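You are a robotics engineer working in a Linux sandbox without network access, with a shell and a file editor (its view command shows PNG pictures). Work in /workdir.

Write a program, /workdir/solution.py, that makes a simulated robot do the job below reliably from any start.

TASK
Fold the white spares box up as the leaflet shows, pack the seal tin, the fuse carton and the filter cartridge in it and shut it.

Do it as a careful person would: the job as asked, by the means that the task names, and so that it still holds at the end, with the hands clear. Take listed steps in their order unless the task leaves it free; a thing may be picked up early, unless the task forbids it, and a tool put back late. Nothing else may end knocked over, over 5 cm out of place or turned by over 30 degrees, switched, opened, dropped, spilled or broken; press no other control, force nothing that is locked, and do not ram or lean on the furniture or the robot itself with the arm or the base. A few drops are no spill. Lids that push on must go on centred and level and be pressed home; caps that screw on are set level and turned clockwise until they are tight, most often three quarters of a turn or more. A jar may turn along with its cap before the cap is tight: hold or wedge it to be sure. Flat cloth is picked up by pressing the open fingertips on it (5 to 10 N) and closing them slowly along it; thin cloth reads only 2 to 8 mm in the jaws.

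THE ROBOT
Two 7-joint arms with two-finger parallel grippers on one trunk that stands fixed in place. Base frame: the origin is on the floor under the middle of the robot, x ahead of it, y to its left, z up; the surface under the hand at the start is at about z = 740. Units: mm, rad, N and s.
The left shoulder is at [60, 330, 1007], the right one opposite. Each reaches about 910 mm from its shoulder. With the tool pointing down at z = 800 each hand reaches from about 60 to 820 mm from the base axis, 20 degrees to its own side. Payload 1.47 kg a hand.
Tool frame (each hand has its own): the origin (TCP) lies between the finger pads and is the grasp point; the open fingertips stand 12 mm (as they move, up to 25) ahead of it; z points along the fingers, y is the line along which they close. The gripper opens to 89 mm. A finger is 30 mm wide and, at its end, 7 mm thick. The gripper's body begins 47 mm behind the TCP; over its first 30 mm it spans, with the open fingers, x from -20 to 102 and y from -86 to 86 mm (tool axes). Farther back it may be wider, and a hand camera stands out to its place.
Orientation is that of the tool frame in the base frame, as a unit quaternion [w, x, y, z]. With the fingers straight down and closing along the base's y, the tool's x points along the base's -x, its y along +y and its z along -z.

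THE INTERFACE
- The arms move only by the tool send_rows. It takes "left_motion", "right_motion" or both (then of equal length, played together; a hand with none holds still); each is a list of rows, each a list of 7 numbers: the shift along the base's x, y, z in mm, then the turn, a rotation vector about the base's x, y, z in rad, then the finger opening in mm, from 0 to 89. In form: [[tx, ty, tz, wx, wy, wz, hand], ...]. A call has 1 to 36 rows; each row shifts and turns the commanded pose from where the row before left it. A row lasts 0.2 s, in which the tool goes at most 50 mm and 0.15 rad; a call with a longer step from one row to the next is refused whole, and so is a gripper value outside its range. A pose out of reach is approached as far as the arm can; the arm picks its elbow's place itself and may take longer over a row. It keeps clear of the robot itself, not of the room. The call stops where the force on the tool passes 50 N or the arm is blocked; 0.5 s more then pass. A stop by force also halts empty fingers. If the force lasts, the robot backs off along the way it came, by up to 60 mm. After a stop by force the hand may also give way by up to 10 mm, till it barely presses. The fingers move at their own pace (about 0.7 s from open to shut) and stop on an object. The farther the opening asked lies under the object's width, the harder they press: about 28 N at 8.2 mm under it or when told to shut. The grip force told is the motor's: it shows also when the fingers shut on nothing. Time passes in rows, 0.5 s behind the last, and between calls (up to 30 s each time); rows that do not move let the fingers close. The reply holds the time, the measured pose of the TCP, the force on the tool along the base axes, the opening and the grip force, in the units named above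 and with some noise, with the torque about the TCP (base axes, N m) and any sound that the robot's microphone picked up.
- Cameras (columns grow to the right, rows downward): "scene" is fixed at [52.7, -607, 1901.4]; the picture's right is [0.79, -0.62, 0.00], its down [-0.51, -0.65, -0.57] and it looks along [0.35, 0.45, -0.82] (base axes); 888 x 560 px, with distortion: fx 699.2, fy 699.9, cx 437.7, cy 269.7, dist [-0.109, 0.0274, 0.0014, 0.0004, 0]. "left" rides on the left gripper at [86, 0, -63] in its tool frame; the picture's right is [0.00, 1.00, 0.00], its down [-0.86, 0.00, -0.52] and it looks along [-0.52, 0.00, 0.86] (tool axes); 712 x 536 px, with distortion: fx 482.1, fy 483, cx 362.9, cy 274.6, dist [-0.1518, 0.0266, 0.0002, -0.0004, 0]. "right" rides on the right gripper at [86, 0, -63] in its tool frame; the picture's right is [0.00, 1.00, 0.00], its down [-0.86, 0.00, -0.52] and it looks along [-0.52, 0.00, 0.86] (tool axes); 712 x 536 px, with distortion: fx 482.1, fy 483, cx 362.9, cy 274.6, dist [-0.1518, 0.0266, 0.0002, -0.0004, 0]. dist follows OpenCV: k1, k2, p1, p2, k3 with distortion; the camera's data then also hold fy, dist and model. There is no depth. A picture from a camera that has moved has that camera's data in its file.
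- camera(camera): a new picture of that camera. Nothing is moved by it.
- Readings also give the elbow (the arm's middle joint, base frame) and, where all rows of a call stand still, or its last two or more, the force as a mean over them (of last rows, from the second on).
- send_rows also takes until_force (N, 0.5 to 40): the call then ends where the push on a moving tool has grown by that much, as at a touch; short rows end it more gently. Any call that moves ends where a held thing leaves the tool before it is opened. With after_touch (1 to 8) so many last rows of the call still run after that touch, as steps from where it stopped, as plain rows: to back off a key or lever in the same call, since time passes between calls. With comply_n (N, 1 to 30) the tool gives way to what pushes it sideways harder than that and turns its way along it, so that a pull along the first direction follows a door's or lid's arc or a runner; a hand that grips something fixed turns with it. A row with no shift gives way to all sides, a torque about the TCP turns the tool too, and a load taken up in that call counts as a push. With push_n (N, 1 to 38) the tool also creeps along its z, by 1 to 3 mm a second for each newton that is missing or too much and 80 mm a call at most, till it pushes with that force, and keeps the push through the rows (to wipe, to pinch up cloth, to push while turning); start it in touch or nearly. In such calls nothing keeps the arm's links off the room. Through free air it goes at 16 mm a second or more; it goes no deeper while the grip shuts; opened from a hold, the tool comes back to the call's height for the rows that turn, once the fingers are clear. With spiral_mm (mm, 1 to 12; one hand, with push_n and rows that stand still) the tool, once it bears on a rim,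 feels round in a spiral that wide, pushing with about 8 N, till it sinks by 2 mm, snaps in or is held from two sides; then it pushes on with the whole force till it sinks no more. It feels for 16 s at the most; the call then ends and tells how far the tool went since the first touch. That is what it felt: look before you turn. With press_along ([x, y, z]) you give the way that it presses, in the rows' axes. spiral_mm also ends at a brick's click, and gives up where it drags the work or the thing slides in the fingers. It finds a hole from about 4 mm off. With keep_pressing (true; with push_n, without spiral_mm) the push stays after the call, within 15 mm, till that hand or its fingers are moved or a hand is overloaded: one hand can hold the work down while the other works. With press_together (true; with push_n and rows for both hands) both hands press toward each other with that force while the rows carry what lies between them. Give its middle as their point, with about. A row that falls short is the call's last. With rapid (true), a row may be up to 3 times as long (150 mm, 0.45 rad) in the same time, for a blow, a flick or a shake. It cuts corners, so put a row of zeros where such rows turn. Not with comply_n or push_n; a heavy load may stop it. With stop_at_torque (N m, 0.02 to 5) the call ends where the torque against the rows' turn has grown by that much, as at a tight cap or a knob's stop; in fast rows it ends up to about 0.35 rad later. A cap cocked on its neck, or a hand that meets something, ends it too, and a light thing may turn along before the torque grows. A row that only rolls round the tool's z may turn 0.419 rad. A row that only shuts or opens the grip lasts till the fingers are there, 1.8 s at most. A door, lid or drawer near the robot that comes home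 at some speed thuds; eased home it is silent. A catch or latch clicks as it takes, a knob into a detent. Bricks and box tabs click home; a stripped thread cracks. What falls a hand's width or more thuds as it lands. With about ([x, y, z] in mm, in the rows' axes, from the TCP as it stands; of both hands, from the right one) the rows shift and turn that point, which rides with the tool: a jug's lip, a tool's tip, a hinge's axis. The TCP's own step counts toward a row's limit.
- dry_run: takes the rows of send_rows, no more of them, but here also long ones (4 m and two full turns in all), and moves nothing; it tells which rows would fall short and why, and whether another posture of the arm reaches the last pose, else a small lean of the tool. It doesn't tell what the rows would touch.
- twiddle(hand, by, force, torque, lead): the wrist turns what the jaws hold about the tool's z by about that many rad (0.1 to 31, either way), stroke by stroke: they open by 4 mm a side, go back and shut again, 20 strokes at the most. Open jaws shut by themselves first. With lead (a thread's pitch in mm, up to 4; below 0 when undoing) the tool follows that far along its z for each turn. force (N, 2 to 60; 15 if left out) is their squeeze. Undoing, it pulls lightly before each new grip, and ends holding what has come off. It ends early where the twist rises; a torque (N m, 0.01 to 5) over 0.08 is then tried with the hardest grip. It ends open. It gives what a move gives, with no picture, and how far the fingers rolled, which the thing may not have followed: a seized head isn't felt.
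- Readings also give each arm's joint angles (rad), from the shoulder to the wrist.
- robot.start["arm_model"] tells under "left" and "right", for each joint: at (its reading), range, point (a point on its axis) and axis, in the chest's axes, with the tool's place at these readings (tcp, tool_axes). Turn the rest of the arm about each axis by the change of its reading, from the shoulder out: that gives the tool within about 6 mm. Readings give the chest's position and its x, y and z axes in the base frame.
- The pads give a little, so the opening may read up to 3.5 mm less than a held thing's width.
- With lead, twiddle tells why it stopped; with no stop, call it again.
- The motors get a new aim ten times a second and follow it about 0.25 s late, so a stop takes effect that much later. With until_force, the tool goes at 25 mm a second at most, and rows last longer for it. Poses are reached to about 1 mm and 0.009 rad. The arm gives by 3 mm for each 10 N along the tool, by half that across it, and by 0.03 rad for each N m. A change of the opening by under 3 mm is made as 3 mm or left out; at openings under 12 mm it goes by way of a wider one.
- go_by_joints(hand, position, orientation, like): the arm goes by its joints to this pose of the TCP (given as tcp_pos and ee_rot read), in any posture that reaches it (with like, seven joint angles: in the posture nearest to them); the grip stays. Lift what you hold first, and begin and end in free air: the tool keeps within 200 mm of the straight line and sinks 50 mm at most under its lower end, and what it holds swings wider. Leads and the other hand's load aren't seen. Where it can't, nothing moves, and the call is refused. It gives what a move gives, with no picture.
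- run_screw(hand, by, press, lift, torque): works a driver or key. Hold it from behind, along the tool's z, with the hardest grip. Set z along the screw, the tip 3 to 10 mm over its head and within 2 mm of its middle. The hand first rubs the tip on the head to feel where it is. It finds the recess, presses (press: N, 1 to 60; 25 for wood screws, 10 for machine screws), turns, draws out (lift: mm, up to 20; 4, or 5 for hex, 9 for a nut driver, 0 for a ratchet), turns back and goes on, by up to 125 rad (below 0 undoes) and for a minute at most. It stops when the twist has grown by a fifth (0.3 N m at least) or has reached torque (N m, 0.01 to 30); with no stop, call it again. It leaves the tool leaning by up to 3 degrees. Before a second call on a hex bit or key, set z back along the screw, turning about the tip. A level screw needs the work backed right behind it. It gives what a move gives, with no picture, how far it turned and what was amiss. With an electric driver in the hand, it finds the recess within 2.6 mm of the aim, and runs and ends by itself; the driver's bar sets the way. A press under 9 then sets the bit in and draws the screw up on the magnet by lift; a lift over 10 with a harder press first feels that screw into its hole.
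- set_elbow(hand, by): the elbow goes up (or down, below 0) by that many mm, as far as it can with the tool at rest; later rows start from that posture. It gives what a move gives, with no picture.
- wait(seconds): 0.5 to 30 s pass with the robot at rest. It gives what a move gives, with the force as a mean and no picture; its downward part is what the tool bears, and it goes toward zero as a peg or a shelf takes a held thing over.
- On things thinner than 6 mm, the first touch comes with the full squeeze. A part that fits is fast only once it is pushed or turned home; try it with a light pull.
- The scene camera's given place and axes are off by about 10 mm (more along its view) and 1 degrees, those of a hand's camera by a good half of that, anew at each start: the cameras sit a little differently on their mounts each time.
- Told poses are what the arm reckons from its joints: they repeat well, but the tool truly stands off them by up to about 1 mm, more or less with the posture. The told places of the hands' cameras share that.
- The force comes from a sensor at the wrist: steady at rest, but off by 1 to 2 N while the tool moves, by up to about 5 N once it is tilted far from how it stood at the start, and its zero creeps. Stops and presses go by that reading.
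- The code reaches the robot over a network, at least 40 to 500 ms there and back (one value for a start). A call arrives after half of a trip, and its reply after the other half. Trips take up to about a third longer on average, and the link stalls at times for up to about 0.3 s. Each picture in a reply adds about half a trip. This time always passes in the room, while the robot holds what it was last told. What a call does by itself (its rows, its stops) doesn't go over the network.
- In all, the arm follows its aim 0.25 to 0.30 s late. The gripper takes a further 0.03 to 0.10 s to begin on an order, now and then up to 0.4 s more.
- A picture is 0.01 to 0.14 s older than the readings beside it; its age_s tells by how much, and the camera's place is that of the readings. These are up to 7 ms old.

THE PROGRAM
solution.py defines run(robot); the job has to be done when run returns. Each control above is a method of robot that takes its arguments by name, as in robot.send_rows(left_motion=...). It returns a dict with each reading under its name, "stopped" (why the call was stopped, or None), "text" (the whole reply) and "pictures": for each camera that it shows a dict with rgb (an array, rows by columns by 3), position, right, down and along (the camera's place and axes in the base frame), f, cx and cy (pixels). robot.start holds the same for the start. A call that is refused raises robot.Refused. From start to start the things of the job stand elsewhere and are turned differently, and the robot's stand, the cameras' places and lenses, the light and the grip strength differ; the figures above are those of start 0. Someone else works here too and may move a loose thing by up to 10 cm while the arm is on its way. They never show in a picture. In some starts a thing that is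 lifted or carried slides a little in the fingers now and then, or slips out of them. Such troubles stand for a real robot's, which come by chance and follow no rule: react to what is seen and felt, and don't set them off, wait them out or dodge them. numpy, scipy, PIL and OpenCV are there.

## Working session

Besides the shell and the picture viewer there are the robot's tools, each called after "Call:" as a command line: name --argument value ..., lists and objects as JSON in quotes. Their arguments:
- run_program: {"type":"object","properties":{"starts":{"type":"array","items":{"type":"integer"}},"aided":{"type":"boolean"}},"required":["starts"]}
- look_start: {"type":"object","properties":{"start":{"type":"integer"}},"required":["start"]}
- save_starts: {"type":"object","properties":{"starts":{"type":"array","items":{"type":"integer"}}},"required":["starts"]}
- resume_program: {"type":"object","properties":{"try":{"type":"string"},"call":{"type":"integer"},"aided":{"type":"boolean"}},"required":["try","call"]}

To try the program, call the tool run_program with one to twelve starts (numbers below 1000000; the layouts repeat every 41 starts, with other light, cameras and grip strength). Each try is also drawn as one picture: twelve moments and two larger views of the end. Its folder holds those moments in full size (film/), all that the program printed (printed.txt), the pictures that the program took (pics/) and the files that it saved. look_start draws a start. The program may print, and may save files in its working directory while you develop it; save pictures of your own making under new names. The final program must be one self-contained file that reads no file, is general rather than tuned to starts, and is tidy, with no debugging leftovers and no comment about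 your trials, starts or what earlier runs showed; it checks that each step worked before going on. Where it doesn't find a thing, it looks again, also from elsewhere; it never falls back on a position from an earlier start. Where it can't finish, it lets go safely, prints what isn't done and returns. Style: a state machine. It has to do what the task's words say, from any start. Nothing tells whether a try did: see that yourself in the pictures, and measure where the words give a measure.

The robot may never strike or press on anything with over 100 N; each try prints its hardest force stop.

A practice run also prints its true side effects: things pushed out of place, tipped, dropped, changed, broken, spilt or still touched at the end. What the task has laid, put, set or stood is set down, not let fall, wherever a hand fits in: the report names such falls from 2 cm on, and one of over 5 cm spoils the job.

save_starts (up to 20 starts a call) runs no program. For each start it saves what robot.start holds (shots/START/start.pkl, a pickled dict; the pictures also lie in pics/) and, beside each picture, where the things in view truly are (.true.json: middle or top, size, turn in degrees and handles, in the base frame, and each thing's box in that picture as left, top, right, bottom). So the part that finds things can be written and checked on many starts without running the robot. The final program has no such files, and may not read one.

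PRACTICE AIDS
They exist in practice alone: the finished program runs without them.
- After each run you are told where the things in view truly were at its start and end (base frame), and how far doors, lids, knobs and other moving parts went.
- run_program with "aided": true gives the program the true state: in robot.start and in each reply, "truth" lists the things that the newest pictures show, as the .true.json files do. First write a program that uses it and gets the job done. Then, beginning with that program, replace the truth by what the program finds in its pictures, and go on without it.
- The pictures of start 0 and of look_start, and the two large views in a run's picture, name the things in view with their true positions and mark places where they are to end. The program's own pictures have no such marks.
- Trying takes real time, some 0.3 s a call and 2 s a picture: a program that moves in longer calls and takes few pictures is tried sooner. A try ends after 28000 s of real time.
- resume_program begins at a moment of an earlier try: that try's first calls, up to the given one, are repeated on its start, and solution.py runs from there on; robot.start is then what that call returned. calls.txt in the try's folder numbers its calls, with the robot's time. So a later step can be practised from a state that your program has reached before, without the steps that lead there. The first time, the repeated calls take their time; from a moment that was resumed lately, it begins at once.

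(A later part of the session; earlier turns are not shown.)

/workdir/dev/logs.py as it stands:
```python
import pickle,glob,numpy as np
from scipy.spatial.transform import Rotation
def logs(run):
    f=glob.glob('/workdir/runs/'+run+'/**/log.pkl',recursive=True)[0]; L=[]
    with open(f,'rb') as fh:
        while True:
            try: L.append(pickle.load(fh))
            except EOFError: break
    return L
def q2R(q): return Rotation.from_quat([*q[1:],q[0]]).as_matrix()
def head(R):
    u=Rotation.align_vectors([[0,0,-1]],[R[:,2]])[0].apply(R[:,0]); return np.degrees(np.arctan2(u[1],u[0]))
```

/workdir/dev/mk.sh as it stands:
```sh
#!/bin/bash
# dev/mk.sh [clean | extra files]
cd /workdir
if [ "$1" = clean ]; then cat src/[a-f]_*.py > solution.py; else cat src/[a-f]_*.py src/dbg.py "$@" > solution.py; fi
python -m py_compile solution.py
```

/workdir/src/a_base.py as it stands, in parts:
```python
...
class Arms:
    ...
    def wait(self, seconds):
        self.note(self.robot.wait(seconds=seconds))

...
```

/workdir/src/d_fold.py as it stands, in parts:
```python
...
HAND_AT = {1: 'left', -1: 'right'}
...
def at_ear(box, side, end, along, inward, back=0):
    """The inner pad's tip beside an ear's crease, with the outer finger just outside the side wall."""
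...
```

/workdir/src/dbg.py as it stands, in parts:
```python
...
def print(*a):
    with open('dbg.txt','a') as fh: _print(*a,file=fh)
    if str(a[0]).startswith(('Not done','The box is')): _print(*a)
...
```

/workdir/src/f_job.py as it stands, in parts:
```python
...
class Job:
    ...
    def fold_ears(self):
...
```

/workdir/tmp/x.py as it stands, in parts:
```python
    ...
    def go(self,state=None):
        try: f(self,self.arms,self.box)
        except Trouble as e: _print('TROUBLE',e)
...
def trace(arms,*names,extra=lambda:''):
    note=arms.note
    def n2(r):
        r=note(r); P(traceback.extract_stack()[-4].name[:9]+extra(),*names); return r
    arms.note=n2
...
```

```bash
cd /workdir && cat > tmp/g.py <<'E'
import sys,glob,os; sys.path.insert(0,'/workdir/dev')
from logs import *
for pat in sys.argv[1:]:
  for d in sorted(glob.glob('/workdir/runs/%s_*'%pat)):
    T={}; s=''; done=False
    for n,name,kw,r in logs(os.path.basename(d)):
        for t in r.get('truth',[]): T[t['name']]=t
        st=r['stack']
        if name=='camera': continue
        g=lambda e:[t['now'] for k,t in T.items() if k.endswith(e)][0]
        if st and st[-1]=='straighten': s+=' (%.0f %.0f)'%(g('left back ear'),g('right back ear'))
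        if st and 'raise_lid' in st and not done:
            done=True; s+=' ears %.0f %.0f'%(g('left back ear'),g('right back ear'))
        if st and st[-1]=='swing_lid':
            s+=' %.0f/%.0f grip %.0f'%(g('back wall'),g('box lid'),r['left_gripper_force'])
    print(os.path.basename(d),s)
E
python tmp/g.py 088 090 091
```

```text
088_start1  (83 -9) (83 83) ears 83 83 0/0 grip 0 0/0 grip 20 27/0 grip 20 20/0 grip 0 20/0 grip 0
088_start14  (83 -5) (83 83) ears 83 83 0/0 grip 0 0/-0 grip 25 27/0 grip 25 19/0 grip 0 19/0 grip 0
088_start15  (82 -11) (82 82) ears 82 82 0/-0 grip 0 0/0 grip 25 26/1 grip 25 19/1 grip 0 19/1 grip 0
088_start26  (82 -7) (82 81) ears 82 81 0/-0 grip 0 0/0 grip 25 27/0 grip 25 19/-0 grip 0 19/-0 grip 0
088_start27  (81 -8) (81 81) ears 81 81 0/-0 grip 0 0/-0 grip 23 26/2 grip 23 19/2 grip 0 19/2 grip 0
088_start28  (79 -7) (79 80) ears 79 80 0/-0 grip 0 0/-0 grip 18 17/17 grip 18 12/13 grip 0 12/13 grip 0
088_start29  (82 -8) (82 82) ears 82 82 0/0 grip 0 0/-0 grip 25 27/-0 grip 25 19/-0 grip 0 19/-0 grip 0
088_start65  (82 -7) (82 83) ears 82 83 0/-0 grip 0 0/-0 grip 24 28/-1 grip 24 20/-1 grip 0 20/-1 grip 0
090_start17  (80 -10) (80 82) ears 80 82 23/4 grip 25
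090_start28  (82 -6) (82 81) ears 82 81 26/1 grip 18
090_start29  (83 -8) (83 83) ears 83 83 26/1 grip 25
090_start43  (79 -7) (79 82) ears 79 82 22/4 grip 18
090_start46  (80 -5) (80 82) ears 80 82 23/4 grip 21
090_start60  (81 -8) (81 81) ears 81 80 26/2 grip 25
090_start62  (82 -9) (82 81) ears 82 81 26/2 grip 25
090_start65  (82 -9) (82 82) ears 82 82 26/1 grip 25
091_start123  (81 -11) (81 81) ears 81 81 23/4 grip 18
091_start130  (81 -8) (81 83) ears 81 83 24/3 grip 24
091_start170  (82 -9) (82 83) ears 82 83 25/2 grip 19
091_start208  (83 -9) (83 81) ears 83 80 26/1 grip 24
091_start258  (81 -9) (81 81) ears 81 81 27/-0 grip 20
091_start296  (82 -6) (82 84) ears 82 83 27/0 grip 25
091_start339  (84 -9) (84 84) ears 83 83 26/1 grip 25
091_start385  (80 -8) (80 83) ears 79 82 23/4 grip 25
091_start430  (83 -9) (83 83) ears 83 83 25/2 grip 25
091_start473  (80 -9) (80 82) ears 80 82 26/2 grip 20
091_start505  (81 -11) (81 81) ears 81 81 26/2 grip 25
091_start543  (79 -6) (79 83) ears 79 83 15/14 grip 18
```

```bash
cd /workdir && cat > tmp/e.py <<'E'
def fold_ear(arms, box, side, end):
    sweep = [(56, -10), (54, 6), (47, 20), (37, 30), (22, 37), (0, 37), (-22, 31), (-38, 23)]
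    arms.go(HAND_AT[side], at_ear(box, side, end, 56,-36,2), step=15)
    arms.go(HAND_AT[side], *(at_ear(box, side, end, *p) for p in sweep), step=9)
    if end==1:
        for i in ((19,15) if side==1 else (19,15,11)):
            arms.go(HAND_AT[side], at_ear(box, side, end, -38, i), step=9)
    elif side==1: arms.wait(2)
    arms.go(HAND_AT[side], *(at_ear(box, side, end, *p) for p in [(-52, 26), (-78, 26), (-78, 26, 55)]), step=14)
@only
def e(self,arms,box):
    trace(arms,'left back ear','left front ear','right back ear','right front ear','left side','right side')
    self.todo=[(s,e) for s in (1,-1) for e in (-1,1)]
    self.fold_ears()
E
X="tmp/x.py tmp/e.py" python dev/res.py 091_start543 87 fold_ears
```

```text
(no output)
```

Call:
resume_program --try "091_start543" --call 87 --aided true

```text
start 543: the program ran to its end; ended at 221 s after 40 calls; force stops 0; side effects: spares box is still touched; picture: runs/093_start543/film.png
truly, at the start (base frame, mm): white spares box middle [529.0, 168.0, 741.0], turned -106.0 degrees; seal tin middle [564.0, -178.0, 750.0], turned 144.0 degrees; white spares box inside top [530.0, 168.0, 743.0], turned -106.0 degrees; fuse carton middle [544.0, -95.0, 750.0], turned -138.0 degrees; filter cartridge middle [660.0, -138.0, 750.0], turned 131.0 degrees; white spares box wall top middle [412.0, 201.0, 741.0], turned to -0.0 degrees (shut 90.0, open 0.0); white spares box inner wall middle [385.0, 209.0, 741.0], turned to -0.0 degrees (shut 90.0, open 0.0); white spares box front wall middle [440.0, 193.0, 741.0], turned to -0.0 degrees (shut 90.0, open 0.0); white spares box left front ear middle [469.0, 296.0, 741.0], turned to -0.0 degrees (shut 90.0, open 0.0); white spares box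 right front ear middle [410.0, 90.0, 741.0], turned to -0.0 degrees (shut 90.0, open 0.0); white spares box left side middle [558.0, 271.0, 741.0], turned to -0.0 degrees (shut 90.0, open 0.0); white spares box right side middle [499.0, 65.0, 741.0], turned to -0.0 degrees (shut 90.0, open 0.0); worn seal middle [472.0, 388.0, 745.0], turned 90.0 degrees; white spares box back wall middle [617.0, 143.0, 741.0], turned to -0.0 degrees (shut 90.0, open 0.0); knurled piston nut middle [542.0, 513.0, 872.0], turned -90.0 degrees; white spares box right back ear middle [588.0, 40.0, 741.0], turned to 0.0 degrees (shut 90.0, open 0.0)
truly, at the end (base frame, mm): white spares box middle [496.0, 122.0, 741.0], turned -91.0 degrees; seal tin middle [564.0, -178.0, 750.0], turned 144.0 degrees; white spares box inside top [498.0, 122.0, 743.0], turned -91.0 degrees; fuse carton middle [544.0, -95.0, 750.0], turned -138.0 degrees; filter cartridge middle [660.0, -138.0, 750.0], turned 131.0 degrees; white spares box left side middle [498.0, 209.0, 767.0], turned to 77.7 degrees (shut 90.0, open 0.0); white spares box right side middle [494.0, 34.0, 766.0], turned to 76.6 degrees (shut 90.0, open 0.0); white spares box left front ear middle [433.0, 182.0, 773.0], turned to 86.3 degrees (shut 90.0, open 0.0); white spares box left back ear middle [563.0, 179.0, 772.0], turned to 86.9 degrees (shut 90.0, open 0.0); white spares box front wall middle [404.0, 124.0, 742.0], turned to 0.0 degrees (shut 90.0, open 0.0); white spares box right back ear middle [556.0, 61.0, 773.0], turned to 93.7 degrees (shut 90.0, open 0.0); white spares box back wall middle [589.0, 120.0, 741.0], turned to 0.1 degrees (shut 90.0, open 0.0); white spares box right front ear middle [427.0, 64.0, 773.0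], turned to 81.1 degrees (shut 90.0, open 0.0); white spares box wall top middle [375.0, 125.0, 742.0], turned to -0.0 degrees (shut 90.0, open 0.0); white spares box inner wall middle [347.0, 125.0, 742.0], turned to -0.0 degrees (shut 90.0, open 0.0); white spares box lid middle [676.0, 118.0, 742.0], turned to -0.0 degrees (shut 90.0, open 0.0)
truly, parts that move: white spares box wall top turns from 90 (shut) to 0 (open) degrees: -0 at the start, -0 to -0 on the way, -0 at the end; white spares box inner wall turns from 90 (shut) to 0 (open) degrees: -0 at the start, -0 to -0 on the way, -0 at the end; white spares box front wall turns from 90 (shut) to 0 (open) degrees: -0 at the start, -0 to -0 on the way, 0 at the end; white spares box left front ear turns from 90 (shut) to 0 (open) degrees: -0 at the start, -26.8 to 153.9 on the way, 86.3 at the end; white spares box right front ear turns from 90 (shut) to 0 (open) degrees: -0 at the start, -20.3 to 155.7 on the way, 81.1 at the end; white spares box left side turns from 90 (shut) to 0 (open) degrees: -0 at the start, -0 to 146.8 on the way, 77.7 at the end; white spares box right side turns from 90 (shut) to 0 (open) degrees: -0 at the start, -0.1 to 144.5 on the way, 76.6 at the end; white spares box back wall turns from 90 (shut) to 0 (open) degrees: -0 at the start, -0 to 0.1 on the way, 0.1 at the end
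```

```bash
cd /workdir && cut -c1-220 runs/093_start543/dbg.txt
```

```text
#1 travel LBE=-10.1 LFE=-10.1 RBE=-6.5 RFE=-6.6 LS=76.9 RS=75.8 |l -118.3,148.3,64.8 f=-0,0,0 w12.1 |r 0.1,-10.6,25.1 f=-0,0,-0 w50.4 box 0.5,0.2,0.2 tilt 0 
#4 go LBE=-10.1 LFE=-10.1 RBE=-6.5 RFE=-6.6 LS=76.9 RS=75.8 |l -118.3,148.0,65.0 f=-0,0,0 w12.1 |r 0.9,-11.4,11.8 f=-0,0,-0 w50.4 box 0.5,0.2,0.2 tilt 0 
#5 fold_ears LBE=-10.1 LFE=-10.1 RBE=-6.5 RFE=-6.6 LS=76.9 RS=75.8 |l -118.7,147.8,65.2 f=-0,-0,-0 w12.1 |r 2.0,-10.6,8.5 f=-6,-8,26 w53.6 box 0.5,1.2,0.2 tilt 0 
#6 fold_ears LBE=-10.1 LFE=-10.1 RBE=-6.5 RFE=-6.6 LS=76.9 RS=75.8 |l -118.6,148.0,65.1 f=-0,-0,0 w12.1 |r 1.0,-10.5,9.0 f=-0,3,22 w52.7 box 0.5,1.2,0.2 tilt 0 
#7 fold_ears LBE=-10.1 LFE=-10.1 RBE=-6.5 RFE=-6.6 LS=76.9 RS=75.8 |l -118.7,148.0,65.2 f=-0,-0,0 w12.1 |r 0.8,-10.6,8.7 f=-3,-1,26 w53.3 box 0.5,1.2,0.2 tilt 0 
#8 travel LBE=-10.1 LFE=-10.1 RBE=-6.5 RFE=-6.6 LS=76.9 RS=75.8 |l -119.9,147.1,66.7 f=0,-0,0 w12.1 |r 0.8,-10.5,8.7 f=-3,-1,26 w53.3 box 0.5,1.2,0.2 tilt 0 
#9 go LBE=-10.1 LFE=-10.1 RBE=-6.5 RFE=-6.6 LS=76.9 RS=75.8 |l -118.6,123.7,7.4 f=-0,-0,0 w12.1 |r 0.8,-10.5,8.7 f=-3,-1,26 w53.3 box 0.5,1.2,0.2 tilt 0 
#10 go LBE=-10.1 LFE=153.9 RBE=-6.5 RFE=-6.6 LS=69.3 RS=75.8 |l -25.2,73.4,9.4 f=-0,-0,0 w32.4 |r 0.8,-10.5,8.7 f=-3,-1,26 w53.3 box 0.5,1.2,0.2 tilt 0 
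#11 fold_ears LBE=-10.1 LFE=153.6 RBE=-6.5 RFE=-6.6 LS=68.5 RS=75.8 |l -24.6,73.3,9.6 f=-1,-0,-0 w32.4 |r 0.8,-10.5,8.7 f=-3,-1,26 w53.3 box 0.5,1.2,0.2 tilt 0 
#12 go LBE=-10.1 LFE=86.3 RBE=-6.5 RFE=-6.6 LS=68.4 RS=75.8 |l 15.1,92.0,60.7 f=-0,-0,-0 w35.3 |r 0.8,-10.5,8.7 f=-3,-1,26 w53.3 box 0.5,1.2,0.2 tilt 0 
#13 travel LBE=-10.1 LFE=86.3 RBE=-6.5 RFE=-6.6 LS=68.4 RS=75.8 |l 119.2,147.0,65.8 f=0,0,0 w12.1 |r 0.8,-10.5,8.8 f=-3,-1,26 w53.6 box 0.5,1.2,0.2 tilt 0 
#14 go LBE=-10.1 LFE=86.3 RBE=-6.5 RFE=-6.6 LS=68.4 RS=75.8 |l 119.6,122.4,7.9 f=-0,-0,0 w12.1 |r 0.8,-10.5,8.8 f=-3,-1,26 w53.6 box 0.5,1.2,0.2 tilt 0 
#15 go LBE=152.1 LFE=86.3 RBE=-6.5 RFE=-6.6 LS=68.5 RS=75.8 |l 24.2,72.2,9.8 f=-0,-1,0 w32.0 |r 0.9,-10.4,8.8 f=-3,-1,26 w53.6 box 0.5,1.2,0.2 tilt 0 
#16 go LBE=156.6 LFE=86.3 RBE=-6.5 RFE=-6.6 LS=68.4 RS=75.8 |l 25.1,74.4,9.1 f=-1,-1,-0 w28.1 |r 0.9,-10.4,8.8 f=-3,-1,26 w53.6 box 0.5,1.2,0.2 tilt 0 
#17 go LBE=160.9 LFE=86.3 RBE=-6.5 RFE=-6.6 LS=68.4 RS=75.8 |l 25.0,76.7,8.4 f=-0,-1,0 w24.5 |r 0.9,-10.4,8.8 f=-3,-1,26 w53.6 box 0.5,1.2,0.2 tilt 0 
#18 go LBE=87.0 LFE=86.3 RBE=-6.5 RFE=-6.6 LS=68.4 RS=75.8 |l -15.2,91.9,60.8 f=-0,-0,0 w35.6 |r 0.9,-10.4,8.8 f=-3,-1,26 w53.6 box 0.5,1.2,0.2 tilt 0 
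#19 go LBE=87.0 LFE=86.3 RBE=-6.5 RFE=-6.6 LS=77.7 RS=75.8 |l -0.8,91.0,74.9 f=-0,0,0 w29.5 |r 0.9,-10.4,8.7 f=-2,-1,26 w53.6 box 0.5,1.2,0.2 tilt 0 
#20 release LBE=87.0 LFE=86.3 RBE=-6.5 RFE=-6.6 LS=77.7 RS=75.8 |l -0.3,90.9,74.5 f=-0,-0,0 w29.5 |r 0.4,-10.9,9.6 f=0,0,1 w49.1 box 0.5,1.2,0.2 tilt 0 
#21 release LBE=87.0 LFE=86.3 RBE=-6.5 RFE=-6.6 LS=77.7 RS=75.8 |l -0.3,90.9,74.4 f=-0,0,0 w29.5 |r 4.4,-6.3,31.4 f=0,0,-1 w49.1 box 0.5,1.2,0.2 tilt 0 
#22 travel LBE=87.0 LFE=86.3 RBE=-6.5 RFE=-6.6 LS=77.7 RS=75.8 |l 0.6,11.7,24.7 f=0,-0,-0 w48.4 |r -119.7,-147.0,66.4 f=-0,0,-1 w12.1 box 0.5,1.2,0.2 tilt 0 
#25 go LBE=87.0 LFE=86.3 RBE=-6.5 RFE=-6.6 LS=77.7 RS=75.8 |l 0.4,12.0,11.6 f=-0,-0,-0 w48.4 |r -119.4,-147.3,66.7 f=-0,0,-0 w12.1 box 0.5,1.2,0.2 tilt 0 
#26 fold_ears LBE=87.0 LFE=86.3 RBE=-6.5 RFE=-6.6 LS=77.7 RS=75.8 |l 1.9,11.6,8.4 f=-6,2,25 w53.3 |r -119.7,-147.3,66.9 f=-1,0,-0 w12.1 box 0.5,1.2,0.2 tilt 0 
#27 fold_ears LBE=87.0 LFE=86.3 RBE=-6.5 RFE=-6.6 LS=77.7 RS=75.8 |l 0.9,11.7,8.3 f=-3,-1,25 w53.3 |r -119.7,-147.3,66.8 f=-0,0,-0 w12.1 box 0.5,1.2,0.2 tilt 0 
#28 fold_ears LBE=87.0 LFE=86.3 RBE=-6.5 RFE=-6.6 LS=77.7 RS=75.8 |l 0.7,11.6,8.2 f=-3,0,26 w53.6 |r -119.7,-147.3,66.8 f=-0,0,-0 w12.1 box 0.5,1.2,0.2 tilt 0 
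#29 travel LBE=86.9 LFE=86.3 RBE=-6.5 RFE=-6.6 LS=77.7 RS=75.8 |l 0.7,11.6,8.2 f=-4,0,26 w54.0 |r -118.8,-147.7,66.2 f=-0,0,-0 w12.1 box 0.5,1.2,0.2 tilt 0 
#30 go LBE=86.9 LFE=86.3 RBE=-6.5 RFE=-6.6 LS=77.7 RS=75.8 |l 0.2,11.5,8.3 f=-3,0,26 w54.0 |r -119.0,-123.3,7.6 f=-0,0,-0 w12.1 box 0.5,1.2,0.2 tilt 0 
#31 go LBE=86.9 LFE=86.3 RBE=-6.5 RFE=155.7 LS=77.7 RS=69.0 |l 0.2,11.5,8.3 f=-3,0,26 w54.0 |r -25.0,-73.3,9.1 f=-1,1,-0 w32.0 box 0.5,1.2,0.2 tilt 0 
#32 go LBE=86.9 LFE=86.3 RBE=-6.5 RFE=81.1 LS=77.7 RS=68.9 |l 0.2,11.4,8.2 f=-3,0,26 w54.0 |r 15.2,-92.1,60.9 f=-0,0,-1 w35.3 box 0.5,1.2,0.2 tilt 0 
#33 travel LBE=86.9 LFE=86.3 RBE=-6.5 RFE=81.1 LS=77.7 RS=68.9 |l 0.2,11.4,8.2 f=-3,0,26 w54.0 |r 119.3,-147.8,65.4 f=-0,0,-0 w11.5 box 0.5,1.2,0.2 tilt 0 
#34 go LBE=86.9 LFE=86.3 RBE=-6.5 RFE=81.1 LS=77.7 RS=68.9 |l 0.2,11.4,8.2 f=-3,0,26 w54.0 |r 118.6,-123.3,7.8 f=-0,0,-0 w11.5 box 0.5,1.2,0.2 tilt 0 
#35 go LBE=86.9 LFE=86.3 RBE=154.9 RFE=81.1 LS=77.7 RS=68.4 |l 0.3,11.3,8.3 f=-3,0,26 w54.0 |r 24.9,-73.2,9.7 f=-1,1,-0 w32.8 box 0.5,1.2,0.2 tilt 0 
#36 go LBE=86.9 LFE=86.3 RBE=159.7 RFE=81.1 LS=77.7 RS=68.4 |l 0.3,11.3,8.3 f=-3,0,25 w54.0 |r 24.6,-75.2,8.8 f=-0,1,-1 w28.1 box 0.5,1.2,0.2 tilt 0 
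#37 go LBE=86.9 LFE=86.3 RBE=162.8 RFE=81.1 LS=77.7 RS=68.4 |l 0.3,11.3,8.3 f=-3,0,26 w54.0 |r 24.9,-76.2,8.0 f=-0,1,-0 w23.9 box 0.5,1.2,0.2 tilt 0 
#38 go LBE=86.9 LFE=86.3 RBE=167.4 RFE=81.1 LS=77.7 RS=68.4 |l 0.2,11.4,8.2 f=-3,0,26 w54.0 |r 24.9,-78.2,7.0 f=-0,1,0 w19.3 box 0.5,1.2,0.2 tilt 0 
#39 go LBE=86.9 LFE=86.3 RBE=93.8 RFE=81.1 LS=77.7 RS=68.4 |l 0.2,11.4,8.2 f=-3,0,26 w54.0 |r -15.4,-91.1,61.1 f=-0,0,-0 w36.0 box 0.5,1.2,0.2 tilt 0 
#40 go LBE=86.9 LFE=86.3 RBE=93.8 RFE=81.1 LS=77.7 RS=76.6 |l 0.2,11.4,8.2 f=-3,0,26 w54.0 |r 0.3,-90.8,75.3 f=-0,0,0 w30.1 box 0.5,1.2,0.2 tilt 0 
fold_ears #40 t221  LBE=87 LFE=86 LS=78 RBE=94 RFE=81 RS=77 @496,122,-1
```

```bash
cd /workdir && python dev/log.py 091_start208 98 112 | cut -c1-250; echo; python dev/log.py 091_start339 18 30 | cut -c1-250;  echo; python dev/log.py 091_start505 18 30 | cut -c1-250; grep -E 'drag|inspect' runs/091_start208/dbg.txt runs/091_start339/dbg.txt runs/091_start505/dbg.txt | grep -v lid | cut -c1-120
```

```text
100 t178 hold.shift |l -37,102,12 f=0,0,-0 w0.0   | 
101 t179 hold.press |l -36,102,2 f=-4,-3,11 w0.0   | @523,195,-40
102 t181 hold.press |l -36,102,2 f=1,1,9 w0.0   | 
103 t182 hold.shift |r 37,-101,13 f=0,-1,-0 w0.0   | 
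104 t184 hold.press |r 38,-101,4 f=1,-6,12 w0.0   | 
105 t185 hold.press |r 38,-101,4 f=1,1,8 w0.0   | 
106 t186 hold.press |r 38,-101,4 f=-1,-1,11 w0.0   | 
107 t190 drag.slide |l -78,5,3 f=-0,0,-0 w0.0 |r 108,-105,4 f=-0,-1,1 w0.0 STOP  | @515,160,-13
108 t192 let_go.release |l -76,6,16 f=-0,0,-0 w0.0   | 
109 t193 let_go.shift |l -76,6,76 f=0,-0,-0 w0.0   | 
110 t194 let_go.release |r 107,-102,18 f=0,-1,0 w0.0   | 
111 t197 let_go.shift |r 107,-102,75 f=0,-1,0 w0.0   | 
112 t201 back_off.travel |l -256,79,358 f=0,1,0 w88.8 |r 282,-565,359 f=0,-1,-0 w88.8   | 

19 t43 hold.shift |l 3,107,13 f=0,0,0 w0.0   | 
20 t44 hold.press |l 5,107,3 f=-4,4,15 w0.0   | 
21 t46 hold.press |l 5,108,3 f=2,-1,7 w0.0   | 
22 t47 hold.press |l 5,107,3 f=-2,0,11 w0.0   | 
23 t49 hold.shift |r -4,-108,13 f=0,0,0 w0.0   | 
24 t50 hold.press |r -4,-107,2 f=-6,-4,16 w0.0   | 
25 t52 hold.press |r -5,-108,3 f=3,2,6 w0.0   | 
26 t53 hold.press |r -5,-108,3 f=-1,0,12 w0.0   | 
27 t54 drag.slide |l 11,108,3 f=0,-0,1 w0.0 |r 2,-106,3 f=0,0,-0 w0.0 STOP  | @453,22,4
28 t56 let_go.release |l 13,107,17 f=-0,-0,0 w0.0   | 
29 t57 let_go.shift |l 13,107,76 f=-0,0,0 w0.0   | 
30 t59 let_go.release |r 4,-105,15 f=-0,0,0 w0.0   | 

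19 t47 hold.shift |l 27,105,12 f=0,-0,0 w0.0   | 
20 t49 hold.press |l 27,105,2 f=-2,6,17 w0.0   | 
21 t51 hold.press |l 27,105,2 f=0,-3,7 w0.0   | 
22 t52 hold.press |l 26,105,2 f=1,-0,11 w0.0   | 
23 t54 hold.shift |r -28,-104,12 f=-0,0,0 w0.0   | 
24 t56 hold.press |r -28,-105,2 f=-7,1,16 w0.0   | 
25 t57 hold.press |r -28,-105,2 f=3,0,7 w0.0   | 
26 t59 hold.press |r -28,-104,2 f=-2,-0,12 w0.0   | 
27 t64 drag.slide |l 103,113,3 f=-0,-0,0 w0.0 |r -44,-41,3 f=0,-0,0 w0.0 STOP  | @402,-39,10
28 t65 let_go.release |l 105,113,17 f=0,0,0 w0.0   | 
29 t67 let_go.shift |l 104,112,75 f=0,1,-0 w0.0   | 
30 t68 let_go.release |r -41,-42,17 f=-0,-0,0 w0.0   | 
runs/091_start208/dbg.txt:inspect_tray #28 t59 err -2,0,-0.1 
runs/091_start208/dbg.txt:inspect_tray #43 t86 err -2,0,-0.1 
runs/091_start208/dbg.txt:drag #56 t108  @565,223,-114
runs/091_start208/dbg.txt:inspect_tray #61 t114 err -2,-1,-0.1 
runs/091_start208/dbg.txt:drag #74 t136  @557,218,-82
runs/091_start208/dbg.txt:inspect_tray #79 t143 err -1,-1,0.4 
runs/091_start208/dbg.txt:drag #91 t163  @522,195,-40
runs/091_start208/dbg.txt:inspect_tray #96 t170 err 0,0,0.1 
runs/091_start208/dbg.txt:drag #107 t190  @515,160,-13
runs/091_start208/dbg.txt:Trouble in drag: the arm was stopped stopped in row 17 (left hand): the force on the tool pass
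runs/091_start208/dbg.txt:inspect_tray #119 t213 err -0,1,0.5 
runs/091_start208/dbg.txt:drag #131 t233  @509,129,-4
runs/091_start208/dbg.txt:inspect_tray #136 t240 err -0,0,0.1 
runs/091_start208/dbg.txt:drag #148 t259  @502,120,-1
runs/091_start208/dbg.txt:inspect_tray #153 t264 err -0,0,0.2 
runs/091_start208/dbg.txt:inspect_tray #191 t337 err 1,1,0.5 @503,120,-1
runs/091_start208/dbg.txt:inspect_tray #231 t423 err 1,1,0.5 @503,120,-1
runs/091_start208/dbg.txt:inspect_tray #262 t482 err -0,-0,0.3 LFE=81 RBE=80 RFE=81 @504,121,-1
runs/091_start208/dbg.txt:inspect_tray #291 t542 err 0,1,0.1 
runs/091_start208/dbg.txt:inspect_shut #436 t825 err -0,1,-0.3 RLW=99
runs/091_start339/dbg.txt:drag #27 t54  @453,22,4
runs/091_start339/dbg.txt:Trouble in drag: the arm was stopped stopped in row 3 (right hand): the force on the tool pass
runs/091_start339/dbg.txt:inspect_tray #39 t73 err 0,1,0.2 
runs/091_start339/dbg.txt:drag #52 t95  @484,36,1
runs/091_start339/dbg.txt:inspect_tray #57 t100 err 1,1,-0.2 
runs/091_start339/dbg.txt:drag #69 t121  @490,38,1
runs/091_start339/dbg.txt:inspect_tray #74 t127 err 1,1,-0.6 
runs/091_start339/dbg.txt:inspect_tray #114 t207 err 1,1,-0.7 @491,38,1
runs/091_start339/dbg.txt:inspect_tray #153 t296 err 0,1,-0.6 
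runs/091_start339/dbg.txt:inspect_tray #183 t357 err -0,0,0.2 FW=40 @492,39,0
runs/091_start339/dbg.txt:inspect_tray #214 t428 err 1,0,0.1 
runs/091_start339/dbg.txt:inspect_tray #229 t453 err 1,1,-0.2 
runs/091_start339/dbg.txt:inspect_shut #366 t743 err -1,0,-0.3 RLW=98
runs/091_start505/dbg.txt:drag #27 t64  @402,-39,10
runs/091_start505/dbg.txt:Trouble in drag: the arm was stopped stopped in row 19 (right hand): the force on the tool pas
runs/091_start505/dbg.txt:inspect_tray #39 t84 err -0,-0,0.2 
runs/091_start505/dbg.txt:drag #51 t109  @441,28,2
runs/091_start505/dbg.txt:inspect_tray #56 t116 err 0,-0,0.0 
runs/091_start505/dbg.txt:drag #69 t141  @445,39,0
runs/091_start505/dbg.txt:inspect_tray #74 t147 err 1,0,0.3 
runs/091_start505/dbg.txt:inspect_tray #113 t234 err 1,-0,0.4 @446,39,0
runs/091_start505/dbg.txt:inspect_tray #153 t331 err 1,-0,0.4 
runs/091_start505/dbg.txt:inspect_tray #182 t396 err 0,0,0.2 FW=40 @448,38,0
runs/091_start505/dbg.txt:inspect_tray #213 t477 err 2,-1,-0.0 
runs/091_start505/dbg.txt:inspect_shut #355 t806 err 1,-1,-0.4 
```

```bash
cd /workdir && cat > tmp/g.py <<'E'
import sys; sys.path.insert(0,'/workdir/dev')
from logs import *
np.set_printoptions(precision=3,suppress=True,linewidth=200)
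for run,N in (('091_start339',27),('091_start505',27),('091_start208',107)):
    for n,name,kw,r in logs(run):
        if n in (N-1,N):
            print(run,n,r['left_joint angles'],r['right_joint angles'],r['left_elbow'],r['right_elbow'],r['left_tcp_pos'],r['right_tcp_pos'])
        if n==N:
            print(r['stopped']); print({k:v for k,v in r.items() if k not in('truth','stack','box') and not k.startswith(('left_','right_'))})
            print(np.hstack([np.array(kw['left_motion']),np.array(kw['right_motion'])]))
E
python tmp/g.py; cat runs/091_start339/printed.txt | tail -5; sed -n 25,29p runs/091_start339/calls.txt | cut -c1-400
```

```text
091_start339 26 [-0.124, 0.305, 0.583, 2.382, -0.347, 0.524, 0.344] [0.079, 0.361, 0.466, 2.279, -0.314, 0.553, 0.19] [193.0, 316.9, 1273.0] [205.0, -295.0, 1265.0] [441.9, 128.9, 767.2] [450.1, -86.2, 767.1]
091_start339 27 [-0.126, 0.319, 0.578, 2.36, -0.344, 0.541, 0.325] [0.08, 0.38, 0.464, 2.246, -0.311, 0.579, 0.182] [196.2, 317.9, 1270.9] [210.3, -294.1, 1262.0] [448.3, 130.3, 767.6] [456.7, -84.4, 767.2]
stopped in row 3 (right hand): the force on the tool passed its limit at 50 N (the readings are from after the stop); the commanded pose is now the measured one
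{'stopped': 'stopped in row 3 (right hand): the force on the tool passed its limit at 50 N (the readings are from after the stop); the commanded pose is now the measured one', 'time_s': 54.4, "left joints allow a turn about the tool's z of": [3.84, -2.967], "right joints allow a turn about the tool's z of": [3.84, -3.665], 'chest position': [0.2, -0.0, 1007.1], 'chest axes': [[1.0, 0.0, -0.0001], [0.0, 1.0, 0.0], [0.0001, 0.0, 1.0]], 'stops so far': '1, the hardest at 50 N', 'stopped in row 3 (right hand)': 'the force on the tool passed its limit at 50 N (the readings are from after the stop); the commanded pose is now the measured one'}
[[ 9.205  2.866  0.    -0.001  0.004 -0.002  0.     9.205  2.866  0.     0.     0.006 -0.002  0.   ]
 [ 6.904  2.15   0.    -0.    -0.    -0.     0.     6.904  2.15   0.    -0.    -0.    -0.     0.   ]
 [ 6.904  2.15   0.     0.     0.     0.     0.     6.904  2.15   0.     0.     0.     0.     0.   ]
 [ 6.904  2.15   0.     0.     0.     0.     0.     6.904  2.15   0.     0.     0.     0.     0.   ]
 [ 6.904  2.15   0.     0.     0.     0.     0.     6.904  2.15   0.     0.     0.     0.     0.   ]
 [ 9.488  3.02   0.     0.     0.    -0.003  0.     8.898  2.996  0.     0.     0.    -0.003  0.   ]
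 [ 0.853  0.455  0.     0.     0.    -0.008  0.    -0.916  0.395  0.     0.     0.    -0.008  0.   ]
 [ 0.856  0.448  0.     0.     0.    -0.008  0.    -0.913  0.402  0.     0.     0.    -0.008  0.   ]
 [ 0.86   0.441  0.     0.     0.    -0.008  0.    -0.91   0.41   0.     0.     0.    -0.008  0.   ]
 [ 0.863  0.434  0.     0.     0.    -0.008  0.    -0.907  0.417  0.     0.     0.    -0.008  0.   ]
 [ 0.867  0.427  0.     0.     0.    -0.008  0.    -0.903  0.425  0.     0.     0.    -0.008  0.   ]
 [ 0.87   0.42   0.     0.     0.    -0.008  0.    -0.9    0.432  0.     0.     0.    -0.008  0.   ]
 [ 0.874  0.413  0.     0.     0.    -0.008  0.    -0.896  0.439  0.     0.     0.    -0.008  0.   ]
 [ 0.877  0.406  0.     0.     0.    -0.008  0.    -0.892  0.447  0.     0.     0.    -0.008  0.   ]
 [ 0.881  0.398  0.     0.     0.    -0.008  0.    -0.889  0.454  0.     0.     0.    -0.008  0.   ]
 [ 0.589  0.262  0.     0.     0.    -0.005  0.    -0.59   0.307  0.     0.     0.    -0.005  0.   ]
 [ 0.     0.     0.     0.     0.    -0.     0.     0.     0.     0.     0.     0.     0.     0.   ]
 [ 0.     0.     0.     0.     0.     0.     0.     0.     0.     0.     0.     0.     0.     0.   ]
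 [ 0.     0.     0.     0.     0.     0.     0.     0.     0.     0.     0.     0.     0.     0.   ]]
091_start505 26 [-0.084, 0.349, 0.827, 2.409, -0.503, 0.545, 0.81] [-0.202, 0.164, 0.581, 2.564, -0.211, 0.447, -0.215] [196.0, 303.0, 1270.0] [154.8, -319.8, 1288.8] [358.1, 31.7, 767.0] [412.1, -177.7, 766.9]
091_start505 27 [-0.274, 0.429, 0.855, 2.327, -0.583, 0.604, 0.188] [-0.058, 0.113, 0.609, 2.621, -0.155, 0.435, 0.419] [217.9, 333.1, 1258.9] [137.1, -304.1, 1292.8] [420.8, 76.1, 767.5] [367.5, -130.0, 767.4]
stopped in row 19 (right hand): the force on the tool passed its limit at 50 N (the readings are from after the stop); the commanded pose is now the measured one
{'stopped': 'stopped in row 19 (right hand): the force on the tool passed its limit at 50 N (the readings are from after the stop); the commanded pose is now the measured one', 'time_s': 63.5, "left joints allow a turn about the tool's z of": [3.665, -3.316], "right joints allow a turn about the tool's z of": [2.618, -4.189], 'chest position': [-0.1, 0.0, 1007.0], 'chest axes': [[1.0, 0.0001, 0.0], [-0.0001, 1.0, -0.0001], [0.0, 0.0001, 1.0]], 'stops so far': '1, the hardest at 50 N', 'stopped in row 19 (right hand)': 'the force on the tool passed its limit at 50 N (the readings are from after the stop); the commanded pose is now the measured one'}
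[[ 0.     0.     0.     0.004  0.001  0.     0.     0.     0.     0.    -0.001  0.002 -0.001  0.   ]
 [ 0.     0.     0.    -0.     0.     0.     0.     0.     0.     0.     0.    -0.    -0.     0.   ]
 [ 0.     0.     0.     0.     0.     0.     0.     0.     0.     0.     0.     0.     0.     0.   ]
 [ 1.349  1.213  0.     0.     0.    -0.017  0.    -2.187  0.329  0.     0.     0.    -0.017  0.   ]
 [ 4.168  3.499  0.     0.     0.    -0.051  0.    -6.525  1.209  0.     0.     0.    -0.051  0.   ]
 [ 4.34   3.283  0.     0.     0.    -0.051  0.    -6.455  1.538  0.     0.     0.    -0.051  0.   ]
 [ 4.5    3.06   0.     0.     0.    -0.051  0.    -6.369  1.863  0.     0.     0.    -0.051  0.   ]
 [ 4.649  2.828  0.     0.     0.    -0.051  0.    -6.267  2.182  0.     0.     0.    -0.051  0.   ]
 [ 4.786  2.589  0.     0.     0.    -0.051  0.    -6.148  2.497  0.     0.     0.    -0.051  0.   ]
 [ 4.911  2.343  0.     0.     0.    -0.051  0.    -6.014  2.805  0.     0.     0.    -0.051  0.   ]
 [ 5.024  2.092  0.     0.     0.    -0.051  0.    -5.864  3.105  0.     0.     0.    -0.051  0.   ]
 [ 5.123  1.835  0.     0.     0.    -0.051  0.    -5.699  3.398  0.     0.     0.    -0.051  0.   ]
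 [ 5.209  1.573  0.     0.     0.    -0.051  0.    -5.52   3.682  0.     0.     0.    -0.051  0.   ]
 [ 5.096  4.833  0.     0.     0.    -0.017  0.     1.552  5.686  0.     0.     0.    -0.017  0.   ]
 [ 5.096  4.833  0.     0.     0.    -0.017  0.     1.552  5.686  0.     0.     0.    -0.017  0.   ]
 [ 6.677  8.764  0.     0.     0.    -0.     0.     6.677  8.764  0.     0.     0.     0.     0.   ]
 [ 6.677  8.764  0.     0.     0.     0.     0.     6.677  8.764  0.     0.     0.     0.     0.   ]
 [ 6.677  8.764  0.     0.     0.     0.     0.     6.677  8.764  0.     0.     0.     0.     0.   ]
 [ 6.677  8.764  0.     0.     0.     0.     0.     6.677  8.764  0.     0.     0.     0.     0.   ]
 [ 6.677  8.764  0.     0.     0.     0.     0.     6.677  8.764  0.     0.     0.     0.     0.   ]
 [ 6.677  8.764  0.     0.     0.     0.     0.     6.677  8.764  0.     0.     0.     0.     0.   ]
 [ 6.677  8.764  0.     0.     0.     0.     0.     6.677  8.764  0.     0.     0.     0.     0.   ]
 [ 6.677  8.764  0.     0.     0.     0.     0.     6.677  8.764  0.     0.     0.     0.     0.   ]
 [ 6.677  8.764  0.     0.     0.     0.     0.     6.677  8.764  0.     0.     0.     0.     0.   ]]
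091_start208 106 [0.14, 0.417, -0.075, 2.133, 0.063, 0.581, -0.471] [0.105, 0.845, 0.827, 1.744, -0.894, 0.841, 0.993] [226.0, 311.1, 1254.1] [296.9, -266.0, 1174.8] [559.5, 296.9, 767.0] [483.4, 92.7, 768.6]
091_start208 107 [0.374, 0.209, -0.171, 2.459, 0.086, 0.478, 0.342] [-0.115, 0.942, 0.946, 1.712, -0.93, 0.873, 0.152] [167.0, 297.2, 1282.9] [318.1, -317.0, 1153.8] [465.6, 249.6, 767.4] [536.1, 43.1, 768.9]
stopped in row 17 (left hand): the force on the tool passed its limit at 50 N (the readings are from after the stop); the commanded pose is now the measured one
{'stopped': 'stopped in row 17 (left hand): the force on the tool passed its limit at 50 N (the readings are from after the stop); the commanded pose is now the measured one', 'time_s': 190.3, "left joints allow a turn about the tool's z of": [4.189, -3.491], "right joints allow a turn about the tool's z of": [4.014, -3.316], 'chest position': [-0.0, -0.1, 1007.0], 'chest axes': [[1.0, -0.0001, -0.0001], [0.0001, 1.0, 0.0], [0.0001, 0.0, 1.0]], 'stops so far': '1, the hardest at 50 N', 'stopped in row 17 (left hand)': 'the force on the tool passed its limit at 50 N (the readings are from after the stop); the commanded pose is now the measured one'}
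[[ -1.981  -0.402   0.      0.003   0.012   0.002   0.     -1.981  -0.402   0.     -0.004   0.005  -0.002   0.   ]
 [ -2.972  -0.603   0.      0.      0.     -0.      0.     -2.972  -0.603   0.     -0.      0.      0.      0.   ]
 [ -2.972  -0.603   0.      0.      0.      0.      0.     -2.972  -0.603   0.      0.      0.      0.      0.   ]
 [ -5.109  -0.51    0.      0.      0.      0.023   0.     -0.357  -2.222   0.      0.      0.      0.023   0.   ]
 [ -9.356  -0.758   0.      0.      0.      0.07    0.      5.121  -5.228   0.     -0.     -0.      0.07    0.   ]
 [ -9.281  -1.407   0.      0.      0.      0.07    0.      5.472  -4.859   0.      0.      0.      0.07    0.   ]
 [ -9.161  -2.049   0.      0.      0.      0.07    0.      5.797  -4.467   0.     -0.     -0.      0.07    0.   ]
 [ -8.996  -2.681   0.      0.      0.      0.07    0.      6.093  -4.053   0.      0.      0.      0.07    0.   ]
 [ -8.788  -3.3     0.      0.      0.      0.07    0.      6.36   -3.619   0.      0.      0.      0.07    0.   ]
 [ -8.537  -3.903   0.      0.      0.      0.07    0.      6.597  -3.168   0.     -0.      0.      0.07    0.   ]
 [ -8.245  -4.487   0.      0.      0.      0.07    0.      6.801  -2.702   0.     -0.     -0.      0.07    0.   ]
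 [ -7.913  -5.05    0.      0.      0.      0.07    0.      6.972  -2.222   0.     -0.      0.      0.07    0.   ]
 [ -7.543  -5.588   0.      0.      0.      0.07    0.      7.11   -1.732   0.      0.     -0.      0.07    0.   ]
 [ -4.605  -8.011   0.      0.      0.      0.046   0.      4.999  -4.878   0.     -0.      0.      0.046   0.   ]
 [  0.6   -12.      0.      0.      0.      0.      0.      0.6   -12.      0.     -0.      0.      0.      0.   ]
 [  0.6   -12.      0.      0.      0.      0.      0.      0.6   -12.      0.      0.      0.      0.      0.   ]
 [  0.6   -12.      0.      0.      0.      0.      0.      0.6   -12.      0.      0.      0.      0.      0.   ]]
The box is folded, packed and shut.
25 51.7 s send_rows
26 53.1 s send_rows
27 54.4 s send_rows
28 55.7 s send_rows
29 57.3 s send_rows
```

```bash
cd /workdir && grep -l "STOP.*slide" runs/*/dbg.txt; for r in 076 077 078 079 080 081 082 083 084 085 086 087 088 089 090 091; do echo -n "$r: "; cat runs/${r}_*/dbg.txt 2>/dev/null | grep -c '^drag'; done; diff <(sed -n '/^def slide/,/^# ----/p' runs/090_start17/solution.py) <(sed -n '/^def slide/,/^# ----/p' runs/091_start339/solution.py); diff runs/090_start17/solution.py runs/091_start339/solution.py | head -80
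```

```text
runs/070_start13/dbg.txt
runs/070_start3/dbg.txt
runs/073_start1/dbg.txt
runs/073_start3/dbg.txt
runs/091_start208/dbg.txt
runs/091_start339/dbg.txt
runs/091_start505/dbg.txt
076: 15
077: 0
078: 0
079: 2
080: 1
081: 0
082: 0
083: 0
084: 0
085: 0
086: 17
087: 0
088: 28
089: 0
090: 15
091: 30
173,175c173,175
<         """Goes to the pose in a posture like that: as a rule, with the elbow up and the wrist in the middle of its range."""
<         x, y, z, w = Rotation.from_matrix(pose.R).as_quat().tolist()
<         self.note(self.robot.go_by_joints(hand=hand, position=pose.p.tolist(), orientation=[w, x, y, z], like=list(like)))
---
>         """Goes to the pose in a posture like that: as a rule, elbow up and wrist in the middle of its range."""
>         orientation = np.roll(Rotation.from_matrix(pose.R).as_quat(), 1).tolist()
>         self.note(self.robot.go_by_joints(hand=hand, position=pose.p.tolist(), orientation=orientation, like=[*like]))
308c308,309
<             plans = [[{h: self.route(h, goals[h], over, wide) for h in hands} for hands in order] for order, wide in ways]
---
>             plans = [[{h: self.route(h, goals[h], over, wide) for h in hands} for hands in order]
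>                      for order, wide in ways]
712c713,714
<         cost = self.crowding(spots, margin=90) + beyond(60, gap(spots, needed)) ** 2 + beyond(95, gap(spots, others)) ** 2
---
>         cost = self.crowding(spots, margin=90)
>         cost += beyond(60, gap(spots, needed)) ** 2 + beyond(95, gap(spots, others)) ** 2
898c900,901
<     squeeze = [(-31, 19, 34, 0), (-33, 13, 36, 10), (-35, 6, 38, 22), (-27, 6, 30, 22), (-20, 6, 22, 22), (-4, 6, 0, 22)]
---
>     squeeze = [(-31, 19, 34, 0), (-33, 13, 36, 10), (-35, 6, 38, 22),
>                (-27, 6, 30, 22), (-20, 6, 22, 22), (-4, 6, 0, 22)]
1254c1257,1258
<         found = [(misfit, place) for view in views for look in looks for misfit, place in view.spares(look, middle, half, floor)
---
>         found = [(misfit, place) for view, look in product(views, looks)
>                  for misfit, place in view.spares(look, middle, half, floor)
1360c1364
<         arms.go(hand, over_spare(point, heading, width, 60, width + 7), over_spare(point, heading, width, 90, 89), step=20)
---
>         arms.go(hand, *(over_spare(point, heading, width, z, g) for z, g in ((60, width + 7), (90, 89))), step=20)
1616c1620,1621
<         self.arms.travel({'left': moved(astride, -astride.R[:, 2] * 50), 'right': thumb(self.box, -112, 78, 25)}, over=190)
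---
>         goals = {'left': moved(astride, -astride.R[:, 2] * 50), 'right': thumb(self.box, -112, 78, 25)}
>         self.arms.travel(goals, over=190)
```

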